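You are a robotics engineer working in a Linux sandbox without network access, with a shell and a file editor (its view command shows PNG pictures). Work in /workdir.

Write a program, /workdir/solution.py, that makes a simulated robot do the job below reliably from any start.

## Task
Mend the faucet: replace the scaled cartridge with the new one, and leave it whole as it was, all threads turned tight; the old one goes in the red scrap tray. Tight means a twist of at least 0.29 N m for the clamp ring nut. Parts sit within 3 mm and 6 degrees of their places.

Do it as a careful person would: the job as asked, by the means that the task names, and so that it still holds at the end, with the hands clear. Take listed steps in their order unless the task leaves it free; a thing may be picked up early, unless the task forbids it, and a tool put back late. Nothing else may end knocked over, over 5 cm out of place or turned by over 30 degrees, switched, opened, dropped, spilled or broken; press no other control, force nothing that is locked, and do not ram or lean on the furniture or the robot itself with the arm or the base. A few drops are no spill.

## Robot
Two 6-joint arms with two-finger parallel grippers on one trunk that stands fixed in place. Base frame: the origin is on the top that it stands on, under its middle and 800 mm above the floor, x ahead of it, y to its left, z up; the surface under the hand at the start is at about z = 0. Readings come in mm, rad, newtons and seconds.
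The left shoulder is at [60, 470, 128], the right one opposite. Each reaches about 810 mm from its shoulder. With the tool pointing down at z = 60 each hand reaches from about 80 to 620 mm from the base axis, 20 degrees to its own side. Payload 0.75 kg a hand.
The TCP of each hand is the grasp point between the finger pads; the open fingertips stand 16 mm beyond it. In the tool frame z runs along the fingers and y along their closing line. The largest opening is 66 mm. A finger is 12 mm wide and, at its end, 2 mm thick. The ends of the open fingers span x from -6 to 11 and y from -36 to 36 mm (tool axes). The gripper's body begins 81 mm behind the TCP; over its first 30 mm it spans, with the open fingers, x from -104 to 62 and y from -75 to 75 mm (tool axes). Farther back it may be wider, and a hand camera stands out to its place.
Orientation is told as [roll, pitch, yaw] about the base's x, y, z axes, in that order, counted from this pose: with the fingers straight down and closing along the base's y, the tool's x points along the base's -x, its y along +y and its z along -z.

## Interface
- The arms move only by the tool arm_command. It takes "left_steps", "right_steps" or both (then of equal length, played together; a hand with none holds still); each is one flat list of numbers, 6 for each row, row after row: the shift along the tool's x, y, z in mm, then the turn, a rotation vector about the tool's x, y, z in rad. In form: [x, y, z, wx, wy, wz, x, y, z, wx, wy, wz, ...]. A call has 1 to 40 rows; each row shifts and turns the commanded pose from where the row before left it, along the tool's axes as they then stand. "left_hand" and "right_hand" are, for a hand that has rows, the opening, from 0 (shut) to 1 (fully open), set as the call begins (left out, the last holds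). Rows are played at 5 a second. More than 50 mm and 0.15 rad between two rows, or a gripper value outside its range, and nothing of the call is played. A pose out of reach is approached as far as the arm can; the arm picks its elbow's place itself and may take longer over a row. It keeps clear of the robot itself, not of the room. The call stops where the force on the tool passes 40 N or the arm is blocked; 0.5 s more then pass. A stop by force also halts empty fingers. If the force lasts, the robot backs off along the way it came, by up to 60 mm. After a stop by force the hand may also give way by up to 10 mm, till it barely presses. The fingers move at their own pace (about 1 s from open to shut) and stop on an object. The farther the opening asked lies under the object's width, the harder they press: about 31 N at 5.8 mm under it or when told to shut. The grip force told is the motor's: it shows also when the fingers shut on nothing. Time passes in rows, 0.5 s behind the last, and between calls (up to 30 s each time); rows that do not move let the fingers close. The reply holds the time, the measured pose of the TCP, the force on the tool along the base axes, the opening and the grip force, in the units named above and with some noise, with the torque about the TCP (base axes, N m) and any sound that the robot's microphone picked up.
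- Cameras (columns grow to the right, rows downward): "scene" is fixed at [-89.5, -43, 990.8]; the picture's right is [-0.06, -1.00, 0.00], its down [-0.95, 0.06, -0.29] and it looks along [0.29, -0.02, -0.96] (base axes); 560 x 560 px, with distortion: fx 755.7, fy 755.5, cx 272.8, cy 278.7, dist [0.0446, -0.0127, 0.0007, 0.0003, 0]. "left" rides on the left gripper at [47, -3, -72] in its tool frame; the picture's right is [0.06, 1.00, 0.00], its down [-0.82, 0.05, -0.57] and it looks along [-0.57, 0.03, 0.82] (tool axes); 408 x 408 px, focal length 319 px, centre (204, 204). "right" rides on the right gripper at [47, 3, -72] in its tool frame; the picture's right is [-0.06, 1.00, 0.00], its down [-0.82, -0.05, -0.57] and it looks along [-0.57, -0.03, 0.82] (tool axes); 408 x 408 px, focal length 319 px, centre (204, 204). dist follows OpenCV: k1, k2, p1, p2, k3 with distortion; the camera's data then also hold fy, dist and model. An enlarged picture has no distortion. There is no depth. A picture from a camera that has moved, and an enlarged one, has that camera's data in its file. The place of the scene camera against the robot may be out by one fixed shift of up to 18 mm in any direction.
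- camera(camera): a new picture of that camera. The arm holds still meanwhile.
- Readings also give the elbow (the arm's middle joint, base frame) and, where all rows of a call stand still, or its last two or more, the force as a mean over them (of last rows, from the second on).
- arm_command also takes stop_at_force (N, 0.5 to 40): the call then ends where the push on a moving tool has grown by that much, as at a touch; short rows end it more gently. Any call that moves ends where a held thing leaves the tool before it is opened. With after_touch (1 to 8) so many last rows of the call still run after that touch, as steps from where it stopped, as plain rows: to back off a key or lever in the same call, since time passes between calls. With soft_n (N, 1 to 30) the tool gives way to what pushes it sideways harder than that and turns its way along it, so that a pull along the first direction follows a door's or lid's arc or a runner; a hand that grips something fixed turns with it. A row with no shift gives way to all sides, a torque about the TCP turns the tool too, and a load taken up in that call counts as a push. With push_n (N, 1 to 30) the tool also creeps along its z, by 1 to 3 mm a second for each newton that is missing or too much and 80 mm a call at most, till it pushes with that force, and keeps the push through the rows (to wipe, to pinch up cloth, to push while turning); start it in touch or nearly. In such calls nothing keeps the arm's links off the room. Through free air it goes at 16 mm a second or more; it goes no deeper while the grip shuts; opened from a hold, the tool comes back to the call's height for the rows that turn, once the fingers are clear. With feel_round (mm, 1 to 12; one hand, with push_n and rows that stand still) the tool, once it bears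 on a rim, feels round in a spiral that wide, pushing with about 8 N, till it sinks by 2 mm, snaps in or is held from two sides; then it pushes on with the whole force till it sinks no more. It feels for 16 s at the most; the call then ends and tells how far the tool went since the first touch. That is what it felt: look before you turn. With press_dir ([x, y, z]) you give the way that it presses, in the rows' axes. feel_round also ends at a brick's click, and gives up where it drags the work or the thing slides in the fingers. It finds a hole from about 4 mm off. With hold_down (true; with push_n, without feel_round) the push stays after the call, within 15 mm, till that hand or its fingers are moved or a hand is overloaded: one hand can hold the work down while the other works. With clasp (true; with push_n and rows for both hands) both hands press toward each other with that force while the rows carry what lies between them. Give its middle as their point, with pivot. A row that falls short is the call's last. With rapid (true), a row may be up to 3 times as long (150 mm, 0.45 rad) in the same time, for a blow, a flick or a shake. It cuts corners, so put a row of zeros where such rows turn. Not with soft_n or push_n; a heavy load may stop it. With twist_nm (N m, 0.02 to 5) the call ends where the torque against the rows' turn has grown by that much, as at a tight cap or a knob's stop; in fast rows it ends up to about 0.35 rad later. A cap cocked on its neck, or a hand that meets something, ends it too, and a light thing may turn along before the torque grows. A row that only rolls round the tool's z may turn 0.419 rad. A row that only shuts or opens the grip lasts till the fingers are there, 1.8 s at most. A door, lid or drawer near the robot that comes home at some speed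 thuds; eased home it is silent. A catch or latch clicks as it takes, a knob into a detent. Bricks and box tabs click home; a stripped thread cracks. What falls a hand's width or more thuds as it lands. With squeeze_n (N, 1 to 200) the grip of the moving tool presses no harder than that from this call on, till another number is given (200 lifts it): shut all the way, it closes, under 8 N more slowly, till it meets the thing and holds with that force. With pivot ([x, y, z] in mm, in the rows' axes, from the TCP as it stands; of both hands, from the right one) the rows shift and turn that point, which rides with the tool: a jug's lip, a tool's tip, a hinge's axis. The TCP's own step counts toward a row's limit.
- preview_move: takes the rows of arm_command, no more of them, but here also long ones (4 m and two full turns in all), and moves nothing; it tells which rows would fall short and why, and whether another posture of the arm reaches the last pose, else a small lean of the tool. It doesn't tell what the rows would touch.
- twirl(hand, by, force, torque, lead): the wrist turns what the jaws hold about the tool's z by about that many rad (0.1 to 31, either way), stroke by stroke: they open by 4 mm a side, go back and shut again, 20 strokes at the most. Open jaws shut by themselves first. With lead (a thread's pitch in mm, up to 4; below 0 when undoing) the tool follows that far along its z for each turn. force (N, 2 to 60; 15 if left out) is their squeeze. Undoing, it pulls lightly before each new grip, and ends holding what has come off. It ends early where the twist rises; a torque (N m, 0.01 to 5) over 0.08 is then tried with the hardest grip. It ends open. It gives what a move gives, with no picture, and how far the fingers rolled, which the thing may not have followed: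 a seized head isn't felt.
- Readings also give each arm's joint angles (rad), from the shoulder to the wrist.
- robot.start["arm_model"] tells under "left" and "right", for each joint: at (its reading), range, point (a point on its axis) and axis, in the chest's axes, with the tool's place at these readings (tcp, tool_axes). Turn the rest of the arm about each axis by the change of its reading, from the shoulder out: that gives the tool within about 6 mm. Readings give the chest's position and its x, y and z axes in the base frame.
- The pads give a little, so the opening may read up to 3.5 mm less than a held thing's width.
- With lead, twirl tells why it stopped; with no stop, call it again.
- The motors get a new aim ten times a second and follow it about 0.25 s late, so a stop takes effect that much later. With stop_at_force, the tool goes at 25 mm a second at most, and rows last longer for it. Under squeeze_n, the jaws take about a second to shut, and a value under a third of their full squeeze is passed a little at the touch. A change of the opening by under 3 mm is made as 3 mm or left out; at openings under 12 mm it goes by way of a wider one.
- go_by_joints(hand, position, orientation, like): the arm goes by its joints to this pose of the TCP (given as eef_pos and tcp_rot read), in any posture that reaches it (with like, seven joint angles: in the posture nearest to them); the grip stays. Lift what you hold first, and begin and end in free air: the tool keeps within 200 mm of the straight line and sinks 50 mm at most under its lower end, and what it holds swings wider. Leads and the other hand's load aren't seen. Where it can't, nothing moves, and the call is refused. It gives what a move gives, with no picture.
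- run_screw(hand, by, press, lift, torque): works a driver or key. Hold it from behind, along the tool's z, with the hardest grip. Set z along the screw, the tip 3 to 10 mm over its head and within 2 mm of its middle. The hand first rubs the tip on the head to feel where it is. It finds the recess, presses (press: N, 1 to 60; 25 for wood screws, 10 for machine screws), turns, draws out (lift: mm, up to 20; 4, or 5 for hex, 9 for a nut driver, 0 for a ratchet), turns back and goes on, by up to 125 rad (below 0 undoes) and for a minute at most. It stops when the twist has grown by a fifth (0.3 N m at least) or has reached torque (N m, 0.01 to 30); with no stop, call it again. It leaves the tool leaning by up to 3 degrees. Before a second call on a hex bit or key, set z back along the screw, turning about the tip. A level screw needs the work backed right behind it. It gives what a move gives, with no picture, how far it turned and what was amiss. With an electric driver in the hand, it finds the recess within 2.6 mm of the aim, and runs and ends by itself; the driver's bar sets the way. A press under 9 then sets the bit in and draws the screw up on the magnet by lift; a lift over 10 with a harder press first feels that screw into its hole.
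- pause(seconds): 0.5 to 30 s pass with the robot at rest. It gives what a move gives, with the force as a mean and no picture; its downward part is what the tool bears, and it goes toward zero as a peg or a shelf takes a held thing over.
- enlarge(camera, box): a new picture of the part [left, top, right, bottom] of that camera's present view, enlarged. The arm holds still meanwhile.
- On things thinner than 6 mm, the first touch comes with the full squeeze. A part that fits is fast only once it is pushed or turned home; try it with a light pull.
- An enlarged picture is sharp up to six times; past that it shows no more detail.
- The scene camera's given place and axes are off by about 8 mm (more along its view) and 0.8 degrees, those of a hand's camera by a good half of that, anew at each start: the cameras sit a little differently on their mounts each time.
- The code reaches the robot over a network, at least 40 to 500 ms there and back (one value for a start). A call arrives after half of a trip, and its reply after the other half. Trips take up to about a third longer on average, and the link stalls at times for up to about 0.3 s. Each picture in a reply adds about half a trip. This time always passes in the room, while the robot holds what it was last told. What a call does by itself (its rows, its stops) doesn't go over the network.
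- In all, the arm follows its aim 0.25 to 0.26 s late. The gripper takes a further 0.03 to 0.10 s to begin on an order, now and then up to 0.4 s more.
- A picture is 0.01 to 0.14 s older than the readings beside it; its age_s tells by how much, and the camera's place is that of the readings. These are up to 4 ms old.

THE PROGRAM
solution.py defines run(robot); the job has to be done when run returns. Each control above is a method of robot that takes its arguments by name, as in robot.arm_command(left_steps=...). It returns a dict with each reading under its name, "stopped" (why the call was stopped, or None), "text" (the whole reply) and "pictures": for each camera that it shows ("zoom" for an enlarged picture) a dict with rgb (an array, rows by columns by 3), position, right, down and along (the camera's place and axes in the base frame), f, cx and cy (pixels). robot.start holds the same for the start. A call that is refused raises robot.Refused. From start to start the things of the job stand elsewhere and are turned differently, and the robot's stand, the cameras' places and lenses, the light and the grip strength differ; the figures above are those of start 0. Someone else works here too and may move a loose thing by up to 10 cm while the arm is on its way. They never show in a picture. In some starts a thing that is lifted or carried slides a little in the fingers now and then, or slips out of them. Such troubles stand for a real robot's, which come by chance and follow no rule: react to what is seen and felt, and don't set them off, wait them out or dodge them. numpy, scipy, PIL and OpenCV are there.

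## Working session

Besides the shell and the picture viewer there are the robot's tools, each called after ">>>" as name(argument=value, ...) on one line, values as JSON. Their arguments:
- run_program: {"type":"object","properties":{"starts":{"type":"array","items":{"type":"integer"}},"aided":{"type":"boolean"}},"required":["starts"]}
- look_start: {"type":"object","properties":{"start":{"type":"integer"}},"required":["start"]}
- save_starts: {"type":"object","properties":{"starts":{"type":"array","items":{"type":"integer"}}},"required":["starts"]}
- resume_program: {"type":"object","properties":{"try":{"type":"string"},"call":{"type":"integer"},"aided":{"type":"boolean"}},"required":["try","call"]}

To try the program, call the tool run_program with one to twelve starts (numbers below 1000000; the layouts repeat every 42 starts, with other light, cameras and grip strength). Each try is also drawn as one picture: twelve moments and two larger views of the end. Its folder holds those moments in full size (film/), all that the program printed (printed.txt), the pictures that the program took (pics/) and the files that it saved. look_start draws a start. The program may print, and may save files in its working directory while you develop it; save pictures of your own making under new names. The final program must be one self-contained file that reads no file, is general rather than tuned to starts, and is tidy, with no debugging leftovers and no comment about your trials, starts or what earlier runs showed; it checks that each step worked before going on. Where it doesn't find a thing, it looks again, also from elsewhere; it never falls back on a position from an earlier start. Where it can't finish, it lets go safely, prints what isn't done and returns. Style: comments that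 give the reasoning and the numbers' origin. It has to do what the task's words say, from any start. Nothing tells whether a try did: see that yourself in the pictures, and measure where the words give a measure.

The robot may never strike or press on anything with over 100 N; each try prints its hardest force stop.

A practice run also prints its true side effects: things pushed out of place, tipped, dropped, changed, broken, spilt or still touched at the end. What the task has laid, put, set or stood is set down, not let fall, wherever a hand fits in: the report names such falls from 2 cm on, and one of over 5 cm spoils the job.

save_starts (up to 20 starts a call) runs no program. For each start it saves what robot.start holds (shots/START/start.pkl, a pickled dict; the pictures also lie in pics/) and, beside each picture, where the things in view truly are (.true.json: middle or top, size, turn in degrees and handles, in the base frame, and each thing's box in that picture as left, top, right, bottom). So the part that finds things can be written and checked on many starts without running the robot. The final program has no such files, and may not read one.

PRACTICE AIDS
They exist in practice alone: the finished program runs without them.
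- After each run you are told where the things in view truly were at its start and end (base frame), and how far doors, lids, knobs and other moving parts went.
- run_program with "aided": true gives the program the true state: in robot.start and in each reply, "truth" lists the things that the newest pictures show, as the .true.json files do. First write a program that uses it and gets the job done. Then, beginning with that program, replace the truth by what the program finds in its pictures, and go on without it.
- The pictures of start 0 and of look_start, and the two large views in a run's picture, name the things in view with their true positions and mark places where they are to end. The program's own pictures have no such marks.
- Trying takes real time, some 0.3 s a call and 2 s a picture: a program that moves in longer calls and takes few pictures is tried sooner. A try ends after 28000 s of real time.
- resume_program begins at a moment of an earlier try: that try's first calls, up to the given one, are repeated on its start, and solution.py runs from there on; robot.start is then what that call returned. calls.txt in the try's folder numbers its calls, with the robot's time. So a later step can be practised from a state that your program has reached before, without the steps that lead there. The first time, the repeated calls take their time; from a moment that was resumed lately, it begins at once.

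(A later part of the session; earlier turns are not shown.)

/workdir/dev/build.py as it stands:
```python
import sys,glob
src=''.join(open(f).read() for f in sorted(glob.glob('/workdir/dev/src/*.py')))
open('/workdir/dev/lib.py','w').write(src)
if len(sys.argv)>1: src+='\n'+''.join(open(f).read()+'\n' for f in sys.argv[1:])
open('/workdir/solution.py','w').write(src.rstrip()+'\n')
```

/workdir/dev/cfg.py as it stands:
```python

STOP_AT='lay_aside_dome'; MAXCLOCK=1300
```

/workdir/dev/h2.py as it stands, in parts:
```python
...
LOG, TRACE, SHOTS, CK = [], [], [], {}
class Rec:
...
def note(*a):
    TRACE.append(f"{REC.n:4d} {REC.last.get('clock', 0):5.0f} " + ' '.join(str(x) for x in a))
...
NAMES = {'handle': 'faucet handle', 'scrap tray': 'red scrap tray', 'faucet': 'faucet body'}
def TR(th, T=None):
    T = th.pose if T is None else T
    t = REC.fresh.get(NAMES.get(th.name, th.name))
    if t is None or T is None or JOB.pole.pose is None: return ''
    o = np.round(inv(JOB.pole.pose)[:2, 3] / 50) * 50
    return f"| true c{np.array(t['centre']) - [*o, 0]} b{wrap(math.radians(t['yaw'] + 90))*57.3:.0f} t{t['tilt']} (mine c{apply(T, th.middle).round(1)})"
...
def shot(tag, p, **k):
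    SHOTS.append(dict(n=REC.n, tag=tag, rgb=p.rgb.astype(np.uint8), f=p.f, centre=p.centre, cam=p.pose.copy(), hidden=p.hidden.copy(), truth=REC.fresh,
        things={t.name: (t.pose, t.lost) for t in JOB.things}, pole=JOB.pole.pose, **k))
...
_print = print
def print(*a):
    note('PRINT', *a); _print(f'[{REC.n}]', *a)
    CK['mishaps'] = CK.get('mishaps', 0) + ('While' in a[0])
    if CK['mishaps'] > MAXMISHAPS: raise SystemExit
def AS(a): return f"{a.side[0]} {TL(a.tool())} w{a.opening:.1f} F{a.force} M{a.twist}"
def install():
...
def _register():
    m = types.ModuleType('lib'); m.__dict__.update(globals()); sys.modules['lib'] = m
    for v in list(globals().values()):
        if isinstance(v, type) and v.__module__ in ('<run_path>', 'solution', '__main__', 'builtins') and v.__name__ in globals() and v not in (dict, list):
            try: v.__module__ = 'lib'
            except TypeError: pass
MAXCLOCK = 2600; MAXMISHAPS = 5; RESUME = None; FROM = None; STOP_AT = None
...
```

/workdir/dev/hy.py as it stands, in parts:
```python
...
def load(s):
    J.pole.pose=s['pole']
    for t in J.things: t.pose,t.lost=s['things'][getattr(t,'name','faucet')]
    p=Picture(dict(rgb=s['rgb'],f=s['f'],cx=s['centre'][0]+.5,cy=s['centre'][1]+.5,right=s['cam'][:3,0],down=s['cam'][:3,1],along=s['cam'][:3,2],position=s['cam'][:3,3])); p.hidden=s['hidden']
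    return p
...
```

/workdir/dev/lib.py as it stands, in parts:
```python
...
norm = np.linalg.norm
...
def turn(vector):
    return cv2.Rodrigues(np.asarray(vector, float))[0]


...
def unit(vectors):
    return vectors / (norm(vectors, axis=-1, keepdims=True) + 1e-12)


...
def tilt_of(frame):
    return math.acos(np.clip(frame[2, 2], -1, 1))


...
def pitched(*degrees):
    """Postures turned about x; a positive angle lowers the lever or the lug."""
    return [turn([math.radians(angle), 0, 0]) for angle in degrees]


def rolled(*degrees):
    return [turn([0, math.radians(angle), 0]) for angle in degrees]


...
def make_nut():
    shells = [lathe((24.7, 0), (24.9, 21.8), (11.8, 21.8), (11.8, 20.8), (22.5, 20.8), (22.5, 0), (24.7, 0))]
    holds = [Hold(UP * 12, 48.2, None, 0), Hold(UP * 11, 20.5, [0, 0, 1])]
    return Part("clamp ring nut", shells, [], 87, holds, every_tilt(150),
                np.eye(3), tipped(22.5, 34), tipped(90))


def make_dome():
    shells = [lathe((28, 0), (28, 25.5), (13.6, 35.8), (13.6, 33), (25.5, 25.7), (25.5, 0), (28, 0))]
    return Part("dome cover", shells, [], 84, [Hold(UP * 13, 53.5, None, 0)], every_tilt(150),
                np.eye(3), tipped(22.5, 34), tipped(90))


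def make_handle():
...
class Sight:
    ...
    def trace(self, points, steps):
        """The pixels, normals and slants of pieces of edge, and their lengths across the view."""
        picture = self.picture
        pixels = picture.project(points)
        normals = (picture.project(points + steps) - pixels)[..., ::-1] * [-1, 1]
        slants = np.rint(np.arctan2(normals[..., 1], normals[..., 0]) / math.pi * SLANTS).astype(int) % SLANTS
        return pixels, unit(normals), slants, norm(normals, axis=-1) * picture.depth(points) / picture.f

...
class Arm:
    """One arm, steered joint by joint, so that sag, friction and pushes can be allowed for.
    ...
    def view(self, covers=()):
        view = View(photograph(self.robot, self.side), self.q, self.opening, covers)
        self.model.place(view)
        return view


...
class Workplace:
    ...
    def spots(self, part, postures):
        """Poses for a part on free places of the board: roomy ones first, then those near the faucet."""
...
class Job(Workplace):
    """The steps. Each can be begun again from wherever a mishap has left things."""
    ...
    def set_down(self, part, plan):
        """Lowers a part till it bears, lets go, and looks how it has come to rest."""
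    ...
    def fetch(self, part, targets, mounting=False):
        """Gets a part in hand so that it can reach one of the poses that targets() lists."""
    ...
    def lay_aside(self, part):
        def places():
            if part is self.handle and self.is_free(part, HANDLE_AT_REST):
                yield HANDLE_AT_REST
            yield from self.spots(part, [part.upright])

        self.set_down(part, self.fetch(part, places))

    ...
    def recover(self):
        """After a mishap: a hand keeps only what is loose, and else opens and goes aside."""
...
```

>>> resume_program(try="043_start4061", call=457, aided=true)

```text
start 4061: the program ran to its end; ended at 1993 s after 208 calls; force stops 0; side effects: none; picture: runs/047_start4061/film.png
truly, at the start (base frame, mm): new cartridge middle [94.0, 78.0, 17.0], turned -90.0 degrees; dome cover middle [250.0, 50.0, 102.0], turned -90.0 degrees; faucet handle middle [250.0, 16.0, 136.0], turned -90.0 degrees; scrap top [350.0, -180.0, 13.0], turned -90.0 degrees; faucet body middle [250.0, 22.0, 52.0], turned -90.0 degrees; blue work board middle [290.0, 40.0, 13.0], turned -90.0 degrees; red scrap tray middle [350.0, -180.0, 23.0], turned -90.0 degrees; faucet leaflet middle [533.0, 40.0, 133.0], turned -90.0 degrees; measuring jug middle [520.0, 370.0, 73.0], turned 140.0 degrees; new toilet roll middle [560.0, -270.0, 57.0], turned 0.0 degrees; check stamp middle [450.0, -360.0, 35.0], turned -90.0 degrees
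truly, at the end (base frame, mm): new cartridge middle [94.0, 78.0, 17.0], turned -90.0 degrees; clamp ring nut middle [250.0, 49.0, 98.0], turned -90.0 degrees; dome cover middle [250.0, 49.0, 102.0], turned -90.0 degrees; faucet handle middle [239.0, 216.0, 23.0], turned 135.0 degrees; scaled cartridge middle [250.0, 48.0, 98.0], turned -90.0 degrees; scrap top [350.0, -181.0, 13.0], turned -90.0 degrees; faucet body middle [250.0, 21.0, 52.0], turned -90.0 degrees; blue work board middle [290.0, 39.0, 13.0], turned -90.0 degrees; cleaning check card middle [280.0, -440.0, 0.0], turned -88.0 degrees; check stamp middle [450.0, -360.0, 35.0], turned -90.0 degrees; ink pad middle [464.0, -525.0, 7.0], turned 0.0 degrees; red scrap tray middle [350.0, -181.0, 23.0], turned -90.0 degrees; night light middle [625.0, -460.0, 163.0], turned -90.0 degrees; faucet leaflet middle [533.0, 40.0, 133.0], turned -90.0 degrees; ink pad lid middle [535.0, -525.0, 2.0], turned to 180.0 degrees (shut 0.0, open 180.0); new toilet roll middle [560.0, -270.0, 57.0], turned 0.0 degrees
truly, parts that move: ink pad lid turns from 0 (shut) to 180 (open) degrees: 180 at the start, 180 to 180 on the way, 180 at the end
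[156] While trying to take off the handle: the handle slipped out of the fingers.
[187] While trying to take off the handle: the handle slipped out of the fingers.
[214] While trying to take off the handle: the handle slipped out of the fingers.
```

```bash
cd /workdir; sed 's/  */ /g; s/near \[[^]]*\]//; s/ (mine.*//; s/\[ /[/g' runs/047_start4061/trace.txt | grep -v "follow" | cut -c1-190
```

```text
 52 1294 == lay_aside_handle
 60 1316 identify handle 4  q0.39 w257 18s [19.5 188.8 31.1] b131 t174 | true c[-6. 167. 19.] b-49 t177
 60 1316 detour handle to [-6.2 132.1 26.9] b161 t90 leans [24.9 183. 34.7] y-50 l43.0 [-3.1 131. 34.9] y161 l45.0
 63 1353 confirm handle True q0.36 [19.7 188.8 31.1] b131 t174 | true c[-6. 167. 19.] b-49 t177
 67 1359 settle [0.4 0.3 -0.2] l [25.6 183.4 34.5] y-49 l43.0 w56.8 F[-0.6 1.5 -1.8] M0.01
 68 1360 take handle True l [24.9 183.6 35. ] y-49 l43.1 w34.7 F[-2.8 3.7 -0.1] M-0.09 grip 32.3 to [-6.2 132.1 26.9] b161 t90
 70 1367 grasp handle q0.45 step [-1.2 0.2 -1.1 -1.2 -3.3 -0. ] | true c[-8. 169. 44.] b162 t92
 75 1372 slide False goal 28.1 l [-3.7 132.7 34.7] y160 l49.3 w34.7 F[-2.8 2.6 12.8] M-0.02
 75 1372 let_go l [-3.7 132.7 34.7] y160 l49.3 w34.7 F[-2.8 2.6 12.8] M-0.02
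 88 1404 identify handle 4  q0.37 w284 20s [-8.4 134.8 26.7] b-135 t87 | true c[-9. 172. 23.] b161 t90
 88 1404 detour handle to [21.8 150.7 21. ] b-135 t42 leans [-9.4 136. 35.2] y161 l14.8 [25.5 154.4 27.9] y-135 l59.2
 90 1429 confirm handle True q0.40 [-8. 135.4 26.7] b-136 t87 | true c[-9. 172. 23.] b161 t90
 96 1437 settle [0.6 -2.6 0.9] l [-8.3 134.1 36. ] y160 l15.1 w56.8 F[-0.3 1.2 -0.1] M0.05
 97 1438 take handle True l [-8.3 134.6 36. ] y160 l15.0 w34.5 F[-0.8 0.9 -0.5] M0.04 grip 32.4 to [21.8 150.7 21. ] b-135 t42
 99 1443 grasp handle q0.36 step [-0. -0.1 0.4 -2.3 1.9 0.4] | true c[-7. 167. 50.] b-135 t45
 105 1450 slide False goal 20.5 l [29.2 157.2 25. ] y-136 l56.3 w34.5 F[0.5 2.5 14.8] M-0.01
 105 1450 let_go l [29.2 157.2 25. ] y-136 l56.3 w34.5 F[0.5 2.5 14.8] M-0.01
 118 1480 identify handle 4  q0.35 w235 17s [14.8 144.9 26.4] b-73 t87 | true c[-15. 164. 23.] b-142 t90
 118 1480 detour handle to [21.2 185.4 21. ] b-73 t42 leans [-15.5 157.6 29.9] y-53 l15.9 [-3.6 171.2 37.3] y17 l51.8
 120 1508 confirm handle True q0.40 [15. 144.8 26.4] b-74 t87 | true c[-15. 164. 23.] b-142 t90
 124 1514 settle [0.2 0.4 -0.3] l [-14.8 158.5 29.7] y-54 l15.7 w28.5 F[-1.4 3.8 -1.6] M0.03
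 125 1515 take handle True l [-14.5 158.1 29.7] y-54 l15.6 w9.0 F[-2.3 1.7 0.8] M0.01 grip 32.9 to [21.2 185.4 21. ] b-73 t42
 127 1521 grasp handle q0.22 step [0. 0. 0. 0. 0. 0.] | true c[-7. 168. 50.] b-78 t43
 133 1528 slide False goal 30.2 l [-3.7 170.2 31.7] y16 l52.2 w8.7 F[-1. 3.6 16.2] M0.02
 133 1528 let_go l [-3.7 170.2 31.7] y16 l52.2 w8.7 F[-1. 3.6 16.2] M0.02
 145 1555 identify handle 4  q0.38 w292 20s [22.9 172.1 27.1] b34 t92 | true c[-7. 154. 23.] b-81 t90
 145 1555 detour handle to [-33.1 189.4 21. ] b34 t42 leans [21.8 174.9 35.2] y99 l4.9 [-39.9 184.8 23.9] y-146 l48.0
 148 1589 confirm handle True q0.36 [23.1 172.5 27.1] b35 t92 | true c[-7. 154. 23.] b-81 t90
 153 1596 settle [-0. 0.1 -1.2] l [21.9 175.5 34. ] y100 l4.9 w56.8 F[-3.8 5.3 -1.4] M-0.04
 154 1597 take handle True l [22.7 174.2 34.1] y100 l5.0 w34.7 F[0.3 0.6 -0.3] M-0.04 grip 32.7 to [-33.1 189.4 21. ] b34 t42
 156 1609 STOPPED stopped in row 14 (left hand): the held thing left the tool; the commanded pose is now the measured one
 156 1609 PRINT While trying to take off the handle: the handle slipped out of the fingers.
 156 1609 let_go l [-35.4 185.3 50.7] y-130 l44.6 w0.0 F[0.2 -0.1 3.1] M0.03
 162 1622 == lay_aside_handle
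 168 1637 identify handle 3  q0.44 w230 12s [20.2 219.3 29.2] b-102 t175 | true c[54. 212. 19.] b79 t177
 174 1665 identify handle 6  q0.44 w506 21s [19.9 219.5 29.3] b-101 t175 | true c[54. 212. 19.] b79 t177
 174 1665 detour handle to [-30.8 193.8 26.9] b19 t90 leans [20.6 225.6 35.4] y79 l23.3 [-36.6 191.8 33. ] y19 l67.5
 177 1705 confirm handle True q0.44 [20.4 220.7 29.3] b-102 t175 | true c[54. 212. 19.] b79 t177
 185 1714 settle [-1.2 0.1 1.1] l [20.1 226.9 36.5] y78 l23.3 w57.0 F[-0.8 -0.4 -1.3] M-0.03
 186 1716 take handle True l [20.6 226.4 38.3] y77 l23.4 w34.7 F[0. 0.3 3.9] M-0.06 grip 32.5 to [-30.8 193.8 26.9] b19 t90
 187 1722 STOPPED stopped in row 28 (left hand): the held thing left the tool; the commanded pose is now the measured one
 187 1722 PRINT While trying to take off the handle: the handle slipped out of the fingers.
 187 1722 let_go l [-22.6 199.8 76.3] y41 l41.5 w0.0 F[1. -1.6 2.4] M-0.08
 193 1737 == lay_aside_handle
 199 1752 identify handle 3  q0.42 w261 11s [-7.4 231.6 29.7] b-134 t175 | true c[18. 208. 19.] b47 t177
 205 1779 identify handle 6  q0.44 w542 20s [-7.5 231.5 29.8] b-133 t175 | true c[18. 208. 19.] b47 t177
 205 1779 detour handle to [24.9 154.4 26.9] b-133 t90 leans [-5.8 234.2 37.8] y-134 l43.5 [30.4 160.2 30.2] y47 l45.0
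 207 1806 confirm handle True q0.38 [-9. 232.7 29.8] b-133 t175 | true c[18. 208. 19.] b47 t177
 212 1813 settle [-0.5 -0.2 0.7] l [-7.9 235.3 38.6] y-133 l43.6 w56.6 F[1.7 1.9 -2.7] M-0.12
 213 1814 take handle True l [-8. 234. 39.6] y-133 l44.0 w34.5 F[-3.4 1. 0.4] M0.13 grip 33.2 to [24.9 154.4 26.9] b-133 t90
 214 1822 heard thud
 214 1822 STOPPED stopped in row 35 (left hand): the held thing left the tool; the commanded pose is now the measured one
 214 1822 PRINT While trying to take off the handle: the handle slipped out of the fingers.
 214 1822 let_go l [31.5 162.6 100.1] y46 l44.1 w0.0 F[-1.4 1.5 -0.8] M0.07
 220 1838 == lay_aside_handle
 228 1862 identify handle 4  q0.27 w114 13s [23.4 156.1 30. ] b43 t112 | true c[-11. 166. 23.] b-135 t90
 231 1885 spot [[-1.0, 159.0], [-181.0, 58.0]]
 240 1910 identify handle 4  q0.14 w-62 10s [-107.1 74.3 51.5] b28 t129 | true c[-11. 166. 23.] b-135 t90
 242 1930 spot [[14.0, 152.0], [-31.0, 185.0]]
 244 1933 spot [[6.0, 159.0], [135.0, 363.0]]
 254 1963 identify handle 4  q0.13 w-75 8s [33.1 320.1 26.6] b57 t59 | true c[-11. 166. 23.] b-135 t90
 257 1984 spot [[3.0, 153.0], [-53.0, 189.0]]
 258 1993 ABORT clock
 258 1993 cpu 206
```

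View /workdir/runs/047_start4061/film.png

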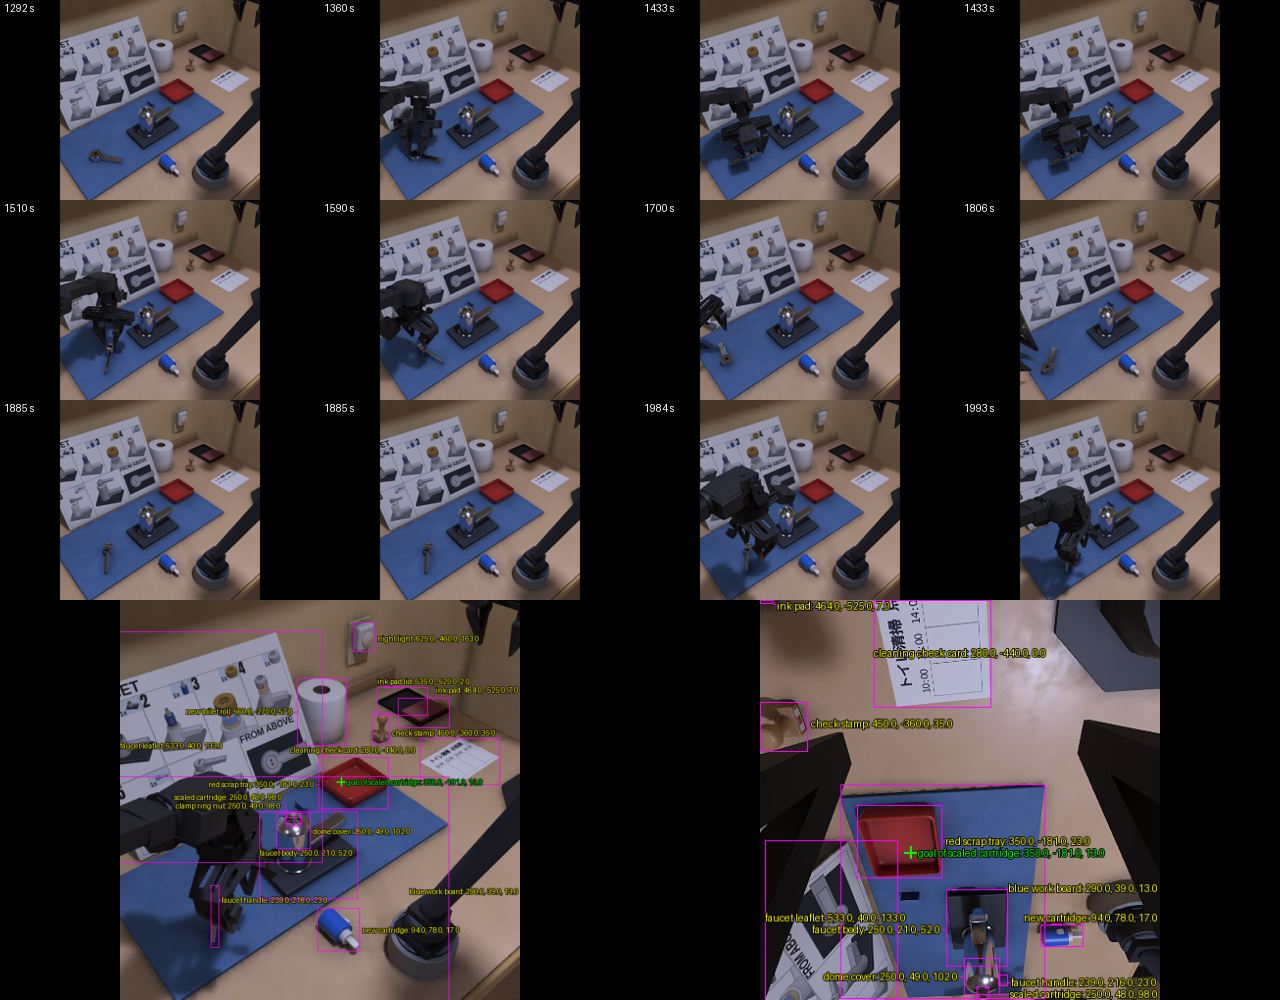

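```bash
cd /workdir/dev; export OMP_NUM_THREADS=1; cat > t3.py <<'EOF'
from lib import *
h=make_handle()
def settle(R,com):
    P=h.corners-com; u=R[2].copy()   # up in the part frame
    for i in range(3000):
        d=P@u; w=np.exp(-(d-d.min())/0.05); p=(w@P)/w.sum()
        g=p-(p@u)*u
        u=unit(u+0.0002*g/ max(1,norm(g)/10))
    return 'U' if u[2]>.8 else 'D' if u[2]<-.8 else 'S' if abs(u[0])>.8 else '?', u
for com in ([0,-19,13],[0,-24,14],[0,-30,15.5],[0,-36,17]):
    print(com)
    for p in (-30,0,16,30):
        print('  pitch',p,' '.join(f"{r}{settle(pitched(p)[0]@rolled(r)[0],np.array(com))[0]}" for r in (20,25,30,35,40,45,50,55,60,100,110,120,130)))
    print('  S',settle(rolled(90)[0],np.array(com))[1].round(2))
EOF
python3 t3.py
```

```text
[0, -19, 13]
  pitch -30 20U 25U 30U 35U 40U 45U 50U 55U 60S 100S 110S 120D 130D
  pitch 0 20U 25U 30U 35U 40U 45U 50U 55U 60S 100S 110S 120D 130D
  pitch 16 20U 25U 30U 35U 40U 45U 50U 55U 60U 100S 110S 120D 130D
  pitch 30 20U 25U 30U 35U 40U 45U 50U 55U 60U 100S 110S 120D 130D
  S [-0.99  0.12 -0.  ]
[0, -24, 14]
  pitch -30 20U 25U 30U 35U 40U 45U 50U 55U 60S 100S 110? 120D 130D
  pitch 0 20U 25U 30U 35U 40U 45U 50U 55U 60S 100S 110S 120D 130D
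  pitch 16 20U 25U 30U 35U 40U 45U 50U 55U 60U 100S 110S 120D 130D
  pitch 30 20U 25U 30U 35U 40U 45U 50U 55U 60U 100S 110S 120D 130D
  S [-0.99  0.12 -0.  ]
[0, -30, 15.5]
  pitch -30 20U 25U 30U 35U 40U 45U 50U 55S 60S 100S 110D 120D 130D
  pitch 0 20U 25U 30U 35U 40U 45U 50U 55U 60S 100S 110S 120D 130D
  pitch 16 20U 25U 30U 35U 40U 45U 50U 55U 60U 100S 110S 120D 130D
  pitch 30 20U 25U 30U 35U 40U 45U 50U 55U 60U 100S 110S 120D 130D
  S [-0.99  0.12 -0.  ]
[0, -36, 17]
  pitch -30 20U 25U 30U 35U 40U 45U 50U 55S 60S 100S 110D 120D 130D
  pitch 0 20U 25U 30U 35U 40U 45U 50U 55U 60S 100S 110? 120D 130D
  pitch 16 20U 25U 30U 35U 40U 45U 50U 55U 60S 100S 110S 120D 130D
  pitch 30 20U 25U 30U 35U 40U 45U 50U 55U 60U 100S 110S 120D 130D
  S [-0.99  0.12 -0.  ]
```

```bash
cd /workdir; ls runs | tail -30 | tr '\n' ' '; echo; ls runs/*/ck_lay_aside_dome.pkl | tail; cat dev/mk.sh; cat dev/src/37_matching.py
```

```text
040_start2128 041_start3034 041_start3039 041_start3040 041_start3041 041_start3042 041_start3043 041_start3044 041_start3045 041_start3046 041_start3047 041_start3048 041_start3052 042_start3043 043_start4051 043_start4057 043_start4058 043_start4059 043_start4061 043_start4062 043_start4063 043_start4064 043_start4066 043_start4067 043_start4068 043_start4069 044_start4061 045_start4061 046_start4061 047_start4061 
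runs/034_start132/ck_lay_aside_dome.pkl
runs/034_start133/ck_lay_aside_dome.pkl
runs/034_start134/ck_lay_aside_dome.pkl
runs/034_start135/ck_lay_aside_dome.pkl
runs/034_start71/ck_lay_aside_dome.pkl
runs/034_start76/ck_lay_aside_dome.pkl
runs/039_start2110/ck_lay_aside_dome.pkl
runs/039_start2128/ck_lay_aside_dome.pkl
runs/044_start4061/ck_lay_aside_dome.pkl
runs/046_start4061/ck_lay_aside_dome.pkl
#!/bin/bash
# mk.sh [run checkpoint [stop]] : build with harness
cd /workdir
echo "" > dev/cfg.py
if [ -n "$1" ] && [ "$1" != "-" ]; then echo "FROM=('$1','$2')" >> dev/cfg.py; python3 - <<P
import sys,pickle; sys.path.insert(0,'dev'); import lib
print('resume at call', pickle.load(open('runs/$1/ck_$2.pkl','rb'))[0])
P
fi
if [ -n "$3" ]; then echo "STOP_AT='$3'" >> dev/cfg.py; fi
python3 dev/build.py dev/h2.py dev/cfg.py && python3 -c "import solution" && date
# ---------------------------------------------------------------------------------------------
# Finding a thing by its edges. Chrome has no colour of its own, and glare changes the others'.
# ---------------------------------------------------------------------------------------------

SLANTS = 12                                 # edges are sorted by their direction
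CUBE = 24.0                                 # a search takes in cubes of this size, in steps of 4 mm
CELLS = box(*[np.arange(-10, 11, 4)] * 3)

# quality is the share of a thing's edges that show, beyond chance. weight also grows with their
# length, and so prefers the pose that explains the most. Stray edges give a quality of up to
# about 0.25 and a weight of up to 50 mm; the true pose gives 0.3 to 0.6, by the light.
Match = collections.namedtuple("Match", "weight quality pose")
FAIR, GOOD, AMPLE = 0.28, 0.38, 140.0


class Sight:
    """The edges in a picture, with the bodies that may hide a thing that is looked for."""

    def __init__(self, picture, bodies):
        self.picture, self.bodies, self.spreads = picture, bodies, {}
        image = blur(np.log(picture.rgb + 60), 0.8)         # the 60 evens out the grain of dark parts
        dx, dy = (cv2.Sobel(image, -1, *order, scale=1 / 8) for order in ((1, 0), (0, 1)))
        level, skew = blur((dx * dx - dy * dy).sum(2), 0.7), blur(2 * (dx * dy).sum(2), 0.7)
        strength, angle = np.hypot(level, skew) ** 0.5, np.arctan2(skew, level) / 2
        slopes = ((2e4 * strength * along(angle)).astype(np.int16) for along in (np.cos, np.sin))
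        ridges = (cv2.Canny(*slopes, 1, 1, L2gradient=True) > 0) & (picture.hidden == 0)
        # An edge counts in full from six times the grain on, and within 13 degrees of its slant.
        strength = ridges * ramp(strength / max(np.percentile(strength, 30), 0.004), 2, 6)
        self.lines = np.array([strength * ramp(np.cos(2 * (angle - math.pi * i / SLANTS)), 0.55, 0.9)
                               for i in range(SLANTS)], np.float32)

    def spread(self, reach):
        """For each slant, how much more of its edges than of the others' lies within reach pixels."""
        reach = max(1, round(reach))
        if reach not in self.spreads:
            disc = cv2.getStructuringElement(cv2.MORPH_ELLIPSE, (2 * reach + 1,) * 2)
            layers = np.array([blur(cv2.dilate(lines, disc), reach / 2) for lines in self.lines])
            self.spreads[reach] = layers - layers.mean(0)
        return self.spreads[reach]

    def trace(self, points, steps):
        """The pixels, normals and slants of pieces of edge, and their lengths across the view."""
        picture = self.picture
        pixels = picture.project(points)
        normals = (picture.project(points + steps) - pixels)[..., ::-1] * [-1, 1]
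        slants = np.rint(np.arctan2(normals[..., 1], normals[..., 0]) / math.pi * SLANTS).astype(int) % SLANTS
        return pixels, unit(normals), slants, norm(normals, axis=-1) * picture.depth(points) / picture.f

    def shown(self, thing, where):
        """The points of a thing's edges that the picture should show, and their trace."""
        picture, eye = self.picture, self.picture.pose[:3, 3]
        points, steps = (thing.edges(apply(inv(where), eye)) @ where[:3, :3].T).transpose(1, 0, 2)
        points = points + where[:3, 3]
        pixels = picture.project(points)
        keep = picture.inside(pixels) & (picture.depth(points) > 20)
        keep &= picture.lookup(picture.hidden, pixels) == 0
        for body in self.bodies:
            keep &= ~body.hides(points, eye)
        return points[keep], *self.trace(points[keep], steps[keep])

    def read(self, layers, slants, pixels):
        size = self.picture.size
        if len(slants) == 0:
            return np.zeros(pixels.shape[:2])
        stacked = np.clip(pixels, 0, size - 1) + slants[:, None, None] * [0, size]
        return sample(layers.reshape(-1, size), stacked)


def judge(thing, sights, where):
    found, expected = 0.0, 60.0         # the 60 mm keep a mere sliver from counting as a good match
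    for sight in sights:
        _, pixels, normals, slants, lengths = sight.shown(thing, where)
        scale = sight.picture.f / max(sight.picture.depth(apply(where, thing.middle)), 60)      # pixels per mm
        # Edges that fall on one another, as those of a ring seen edge-on do, count once.
        apart = pixels[:, None] - pixels
        across = np.abs((apart * normals).sum(2)) < max(1.5, 0.7 * scale)
        alike = np.abs(normals @ normals.T) > 0.9
        shares = ramp(norm(apart, axis=2) / scale, 4, 2) * across * alike
        lengths = lengths / np.maximum(shares @ lengths / 6, 1)
        found += lengths @ sight.read(sight.spread(0.6 * scale), slants, pixels[:, None])[:, 0]
        expected += lengths.sum()
    return Match(found - 0.2 * expected, found / expected, where)


def best(matches):
    return max(matches, key=lambda match: match.weight, default=Match(0.0, 0.0, None))


ANY_WAY = np.diag([5, 5, 5, 0.2, 0.2, 0.2])     # freedoms: rows of nudges, each of its likely size
ON_THE_FLAT = ANY_WAY[[0, 1, 5]]


def fit_pose(thing, sights, start, freedoms=ANY_WAY, reaches=(5, 4, 3, 2, 1.5, 1, 1)):
    """Moves a thing along its freedoms, drawing each of its edges to the nearest like one."""
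    to_middle = pose(np.eye(3), thing.middle)
    amounts, where = np.zeros(len(freedoms)), start
    for reach in reaches:
        matrix, pull, middle = np.eye(len(amounts)), -amounts, apply(where, thing.middle)
        for sight in sights:
            picture = sight.picture
            points, pixels, normals, slants, lengths = sight.shown(thing, where)
            span = max(1.5, reach * picture.f / max(picture.depth(middle), 60))
            steps = np.arange(-round(3 * span), round(3 * span) + 1) / 2
            profile = sight.read(sight.lines, slants, pixels[:, None] + steps[:, None] * normals[:, None])
            profile *= np.exp(-(steps / span) ** 2)
            profile *= np.abs(steps - steps[profile.argmax(1), None]) < 1.1
            misses, weights = profile @ steps / (profile.sum(1) + 1e-9), profile.max(1) * lengths / span ** 2
            push = -edge_errors(picture, picture.pose, points, pixels, normals)[1][:, :3]
            slopes = np.c_[push, np.cross(points - middle, push)] @ freedoms.T
            matrix += (slopes.T * weights) @ slopes
            pull = pull + (slopes.T * weights) @ misses
        amounts = amounts + np.linalg.solve(matrix, pull)
        where = nudged(start @ to_middle, amounts @ freedoms) @ inv(to_middle)
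    return judge(thing, sights, where)


def fit_turn(thing, sights, start, freedoms):
    """Fits a thing's turn about its axis too, from several starts: chrome shows false edges."""
    spin = 0.05 * np.r_[np.cross(start[:3, 2], start[:3, :3] @ thing.middle), start[:3, 2]]
    return best(fit_pose(thing, sights, start @ flat_pose(0, 0, yaw), np.vstack([freedoms, spin]))
                for yaw in np.radians(range(-6, 7, 2)))


def hunt(part, sights, cubes):
    """Rough poses of a part, best first, with its lowest point in one of the cubes.

    Each attitude is sketched once for a cube's middle, and the sketch is slid over the picture."""
    attitudes, found = part.attitudes, []
    heights = -((part.corners - part.middle) @ attitudes[:, 2].T).min(0)
    for cube in cubes:
        middles, scores = cube + np.outer(heights, UP), np.zeros((len(attitudes), len(CELLS)), np.float32)
        middle = middles.mean(0)
        for sight in sights:
            picture = sight.picture
            if picture.depth(middle) < 70 or not picture.inside(picture.project(middle)):
                continue
            looks = np.einsum("ni,nij->nj", picture.pose[:3, 3] - middles, attitudes)
            sketches = part.sketches[(looks @ LOOKS.T).argmax(1)] @ attitudes.transpose(0, 2, 1)[:, None]
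            pixels, _, slants, _ = sight.trace(sketches[:, :, 0] + middles[:, None], sketches[:, :, 1])
            layers, strides = sight.spread(2 * picture.f / picture.depth(middle)), [1, picture.size]
            places = np.rint(np.clip(pixels, 0, picture.size - 1)).astype(int) @ strides
            places += slants * picture.size ** 2
            shifts = np.rint(picture.project(middle + CELLS) - picture.project(middle)).astype(int) @ strides
            for place in places.T:
                scores += layers.take(place[:, None] + shifts, mode="wrap")
        for i in np.argsort(-scores.max(1))[:8]:
            if scores[i].max() > 0:
                place = middles[i] + CELLS[scores[i].argmax()] - attitudes[i] @ part.middle
                found.append((scores[i].max(), pose(attitudes[i], place)))
    kept = []
    for _, where in sorted(found, key=lambda item: -item[0]):
        if all(norm(step[:3]) > 10 or norm(step[3:]) > 0.45 for step in (gap(where, other) for other in kept)):
            kept.append(where)
            yield where
```

```bash
cd /workdir; cat > dev/lab1.py <<'EOF'

FROM=('039_start2110','lay_aside_dome'); MAXCLOCK=4000; MAXMISHAPS=50; ROUNDS=2; SEED=0
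_ins=install
def refresh(self):
    self.failed=[]
    for name,g in (('handle',make_handle()),('dome',make_dome()),('nut',make_nut())):
        h=getattr(self,name); h.rightings,h.reposes,h.holds,h.attitudes=g.rightings,g.reposes,g.holds,g.attitudes
def peek(tag,arm,part):
    p=arm.view().picture; shot(tag,p); t=REC.fresh.get(NAMES.get(part.name,part.name)); note('  peek',tag,TR(part),AS(arm))
def run(robot):
    global REC,RESUME
    _register(); n,RESUME=pickle.load(open(f'/workdir/runs/{FROM[0]}/ck_{FROM[1]}.pkl','rb')); CK['on']=True
    REC=Rec(robot,n); install(); J=Job(REC); refresh(J); h=J.handle; rng=np.random.default_rng(SEED)
    g0=Arm.grip
    def grip(arm,o):
        part=arm.load
        if part is not None and o>0: peek('before',arm,part)
        g0(arm,o)
        if part is not None and o>0: peek('opened',arm,part)
    Arm.grip=grip
    try:
        for r in range(ROUNDS):
            note('== ROUND',r)
            for attempt in range(4):
                try:
                    if attempt: J.recover()
                    if tilt_of(h.pose)>0.6: break
                    h.pose=h.pose; yaw=rng.uniform(-3,3)
                    J.set_down(h,J.fetch(h,lambda:J.spots(h,[turn([0,0,yaw])@pitched(-90)[0]])))
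                except Mishap as m: print('While upsetting',m)
            note('== RECOVER')
            for attempt in range(4):
                try:
                    if attempt: J.recover()
                    J.lay_aside(h); note('RESULT ok',TR(h)); break
                except Mishap as m: print('While righting',m)
    except SystemExit: pass
    except Exception: note(traceback.format_exc()); _print(traceback.format_exc()[-900:])
    finally:
        open('trace.txt','w').write('\n'.join(TRACE)+'\n'); pickle.dump(SHOTS,open('shots.pkl','wb')); pickle.dump(LOG,open('log.pkl','wb'))
EOF
echo "ROUNDS=1; MAXCLOCK=1100" > dev/cfg.py; python3 dev/build.py dev/h2.py dev/lab1.py dev/cfg.py; python3 -c "
import sys,pickle; sys.path.insert(0,'dev'); import lib
print(pickle.load(open('runs/039_start2110/ck_lay_aside_dome.pkl','rb'))[0])"; grep -n "== lay_aside_dome" runs/039_start2110/trace.txt
```

```text
77
42:  77   199 == lay_aside_dome
```

>>> resume_program(try="039_start2110", call=77, aided=true)

```text
start 2110: the program ran to its end; ended at 565 s after 113 calls; force stops 0; side effects: none; picture: runs/048_start2110/film.png
truly, at the start (base frame, mm): new cartridge middle [249.0, 144.0, 46.0], turned 105.0 degrees; dome cover middle [200.0, 50.0, 102.0], turned -90.0 degrees; faucet handle middle [200.0, 16.0, 136.0], turned -90.0 degrees; scrap top [300.0, -180.0, 13.0], turned -90.0 degrees; faucet body middle [200.0, 22.0, 52.0], turned -90.0 degrees; red scrap tray middle [300.0, -180.0, 23.0], turned -90.0 degrees; blue work board middle [240.0, 40.0, 13.0], turned -90.0 degrees; faucet leaflet middle [483.0, 40.0, 133.0], turned -90.0 degrees; measuring jug middle [470.0, 370.0, 73.0], turned 140.0 degrees; new toilet roll middle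 [510.0, -270.0, 57.0], turned 0.0 degrees; check stamp middle [400.0, -360.0, 35.0], turned -90.0 degrees
truly, at the end (base frame, mm): new cartridge middle [249.0, 144.0, 46.0], turned 105.0 degrees; clamp ring nut middle [200.0, 50.0, 98.0], turned -90.0 degrees; dome cover middle [200.0, 50.0, 102.0], turned -90.0 degrees; faucet handle middle [311.0, -12.0, 22.0], turned -90.0 degrees; scaled cartridge middle [200.0, 48.0, 98.0], turned -90.0 degrees; scrap top [300.0, -180.0, 13.0], turned -90.0 degrees; blue work board middle [240.0, 40.0, 13.0], turned -90.0 degrees; faucet body middle [200.0, 21.0, 52.0], turned -90.0 degrees; faucet leaflet middle [490.0, 42.0, 133.0], turned -90.0 degrees; red scrap tray middle [300.0, -180.0, 23.0], turned -90.0 degrees; cleaning check card middle [230.0, -440.0, 0.0], turned -88.0 degrees; check stamp middle [400.0, -360.0, 35.0], turned -90.0 degrees; ink pad middle [414.0, -525.0, 7.0], turned 0.0 degrees; night light middle [575.0, -460.0, 163.0], turned -90.0 degrees; new toilet roll middle [510.0, -270.0, 57.0], turned 0.0 degrees; ink pad lid middle [485.0, -525.0, 2.0], turned to 180.0 degrees (shut 0.0, open 180.0)
truly, parts that move: ink pad lid turns from 0 (shut) to 180 (open) degrees: 180 at the start, 180 to 180 on the way, 180 at the end; glass cleaner spray trigger turns from 0 (shut) to 20 (open) degrees: -0 at the start, -0 to -0 on the way, -0 at the end; bathroom cleaner spray trigger turns from 0 (shut) to 20 (open) degrees: -0 at the start, -0 to -0 on the way, -0 at the end; wall soap dispenser push pad slides from 0 (shut) to 12 (open) mm: -0 at the start, -0 to -0 on the way, -0 at the end
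[120] While upsetting the handle is nowhere to be seen
```

```bash
cd /workdir; cat > dev/tt.sh <<'EOF'
#!/bin/bash
# medium trace
sed 's/  */ /g; s/near \[[^]]*\]//; s/ (mine.*)//; s/\[ /[/g; s/ to \[[^]]*\] b[-0-9]* t[0-9]*$//; s/ M[-0-9.]*//' /workdir/runs/$1/trace.txt | grep -vE "${2:-follow|settle|let_go|confirm .* True}" | cut -c1-${3:-170}
EOF
chmod +x dev/tt.sh; dev/tt.sh 048_start2110
```

```text
 77 199 == ROUND 0
 89 230 take handle True r [112.1 -71.2 34.2] y89 l45.2 w17.1 F[0. 0.7 0.4] grip 32.9
 92 240 grasp handle q0.36 step [-0. -0.1 2.1 0.7 -0.5 0. ] | true c[120. 37. 80.] b29 t91
 97 246 slide False goal 55.0 r [120.2 26. 61.5] y-103 l44.6 w17.1 F[0.2 -0.4 9.2]
 99 247 peek before | true c[120. 41. 61.] b44 t91 r [120. 26.1 61.5] y-103 l44.6 w17.1 F[3.6 6.7 -1.2]
 101 249 peek opened | true c[130. 39. 60.] b77 t90 r [119.6 25.3 60.7] y-103 l44.6 w39.1 F[4.3 5.3 -1. ]
 113 286 identify handle 4  q0.29 w106 17s [155.7 38.4 25.3] b116 t89 | true c[164. 2. 23.] b35 t90
 120 323 identify handle 7  q0.26 w148 28s [156. 38.7 25.5] b-79 t91 | true c[164. 2. 23.] b35 t90
 120 323 PRINT While upsetting the handle is nowhere to be seen
 123 360 == RECOVER
 123 360 == lay_aside_handle
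 131 384 identify handle 4  q0.30 w122 18s [155.9 38.4 25.4] b119 t89 | true c[164. 2. 23.] b35 t90
 138 421 identify handle 7  q0.28 w200 28s [156.2 38.7 25.3] b-84 t92 | true c[164. 2. 23.] b35 t90
 138 421 detour handle to [24.2 219.4 21. ] b-54 t42 leans [160.7 0.7 31.6] y-57 l19.3 [-6.1 203.3 39. ] y-144 l51.8
 145 464 take handle True l [161.3 -0.8 32.9] y-56 l19.5 w8.8 F[-0.7 2.4 0. ] grip 33.5
 147 470 grasp handle q0.18 step [0. 0. 0. 0. 0. 0.] | true c[-5. 208. 50.] b-52 t43
 152 476 slide True goal 33.0 l [-5.3 201.5 33.6] y-144 l51.9 w8.8 F[0.1 -1.2 3.6]
 155 480 slide False goal 23.0 l [-6.8 201.4 31. ] y-144 l52.2 w8.8 F[0.9 -2. 15.4]
 157 481 peek before | true c[-7. 208. 22.] b-54 t44 l [-6.8 201.7 31.3] y-144 l52.2 w8.8 F[-0.3 -0.2 3.2]
 159 482 peek opened | true c[-7. 206. 18.] b-71 t20 l [-7.2 202.6 33.1] y-145 l52.8 w29.5 F[-0.8 1.7 6.1]
 169 511 identify handle 4  q0.39 w334 20s [34.9 216.6 15.7] b-46 t17 | true c[9. 193. 17.] b-46 t16
 175 544 take handle True l [29.1 211.4 33.8] y-118 l9.4 w35.3 F[2.1 -4.6 0.4] grip 33.2
 177 550 grasp handle q0.39 step [1. -2.7 -1.7 -1.8 -0.7 -1.5] | true c[109. -65. 43.] b-2 t3
 183 557 slide False goal 23.0 l [109.9 -29.7 26.7] y-70 l9.5 w34.7 F[-2.5 3.1 10. ]
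 185 558 peek before | true c[111. -63. 23.] b0 t0 l [110. -29.5 26.8] y-70 l9.5 w34.7 F[-0.3 2.6 0.6]
 187 560 peek opened | true c[111. -62. 22.] b0 t0 l [109.4 -28.8 27. ] y-70 l9.2 w56.9 F[-2.9 5.6 -1.1]
 190 564 RESULT ok | true c[111. -62. 22.] b0 t0
```

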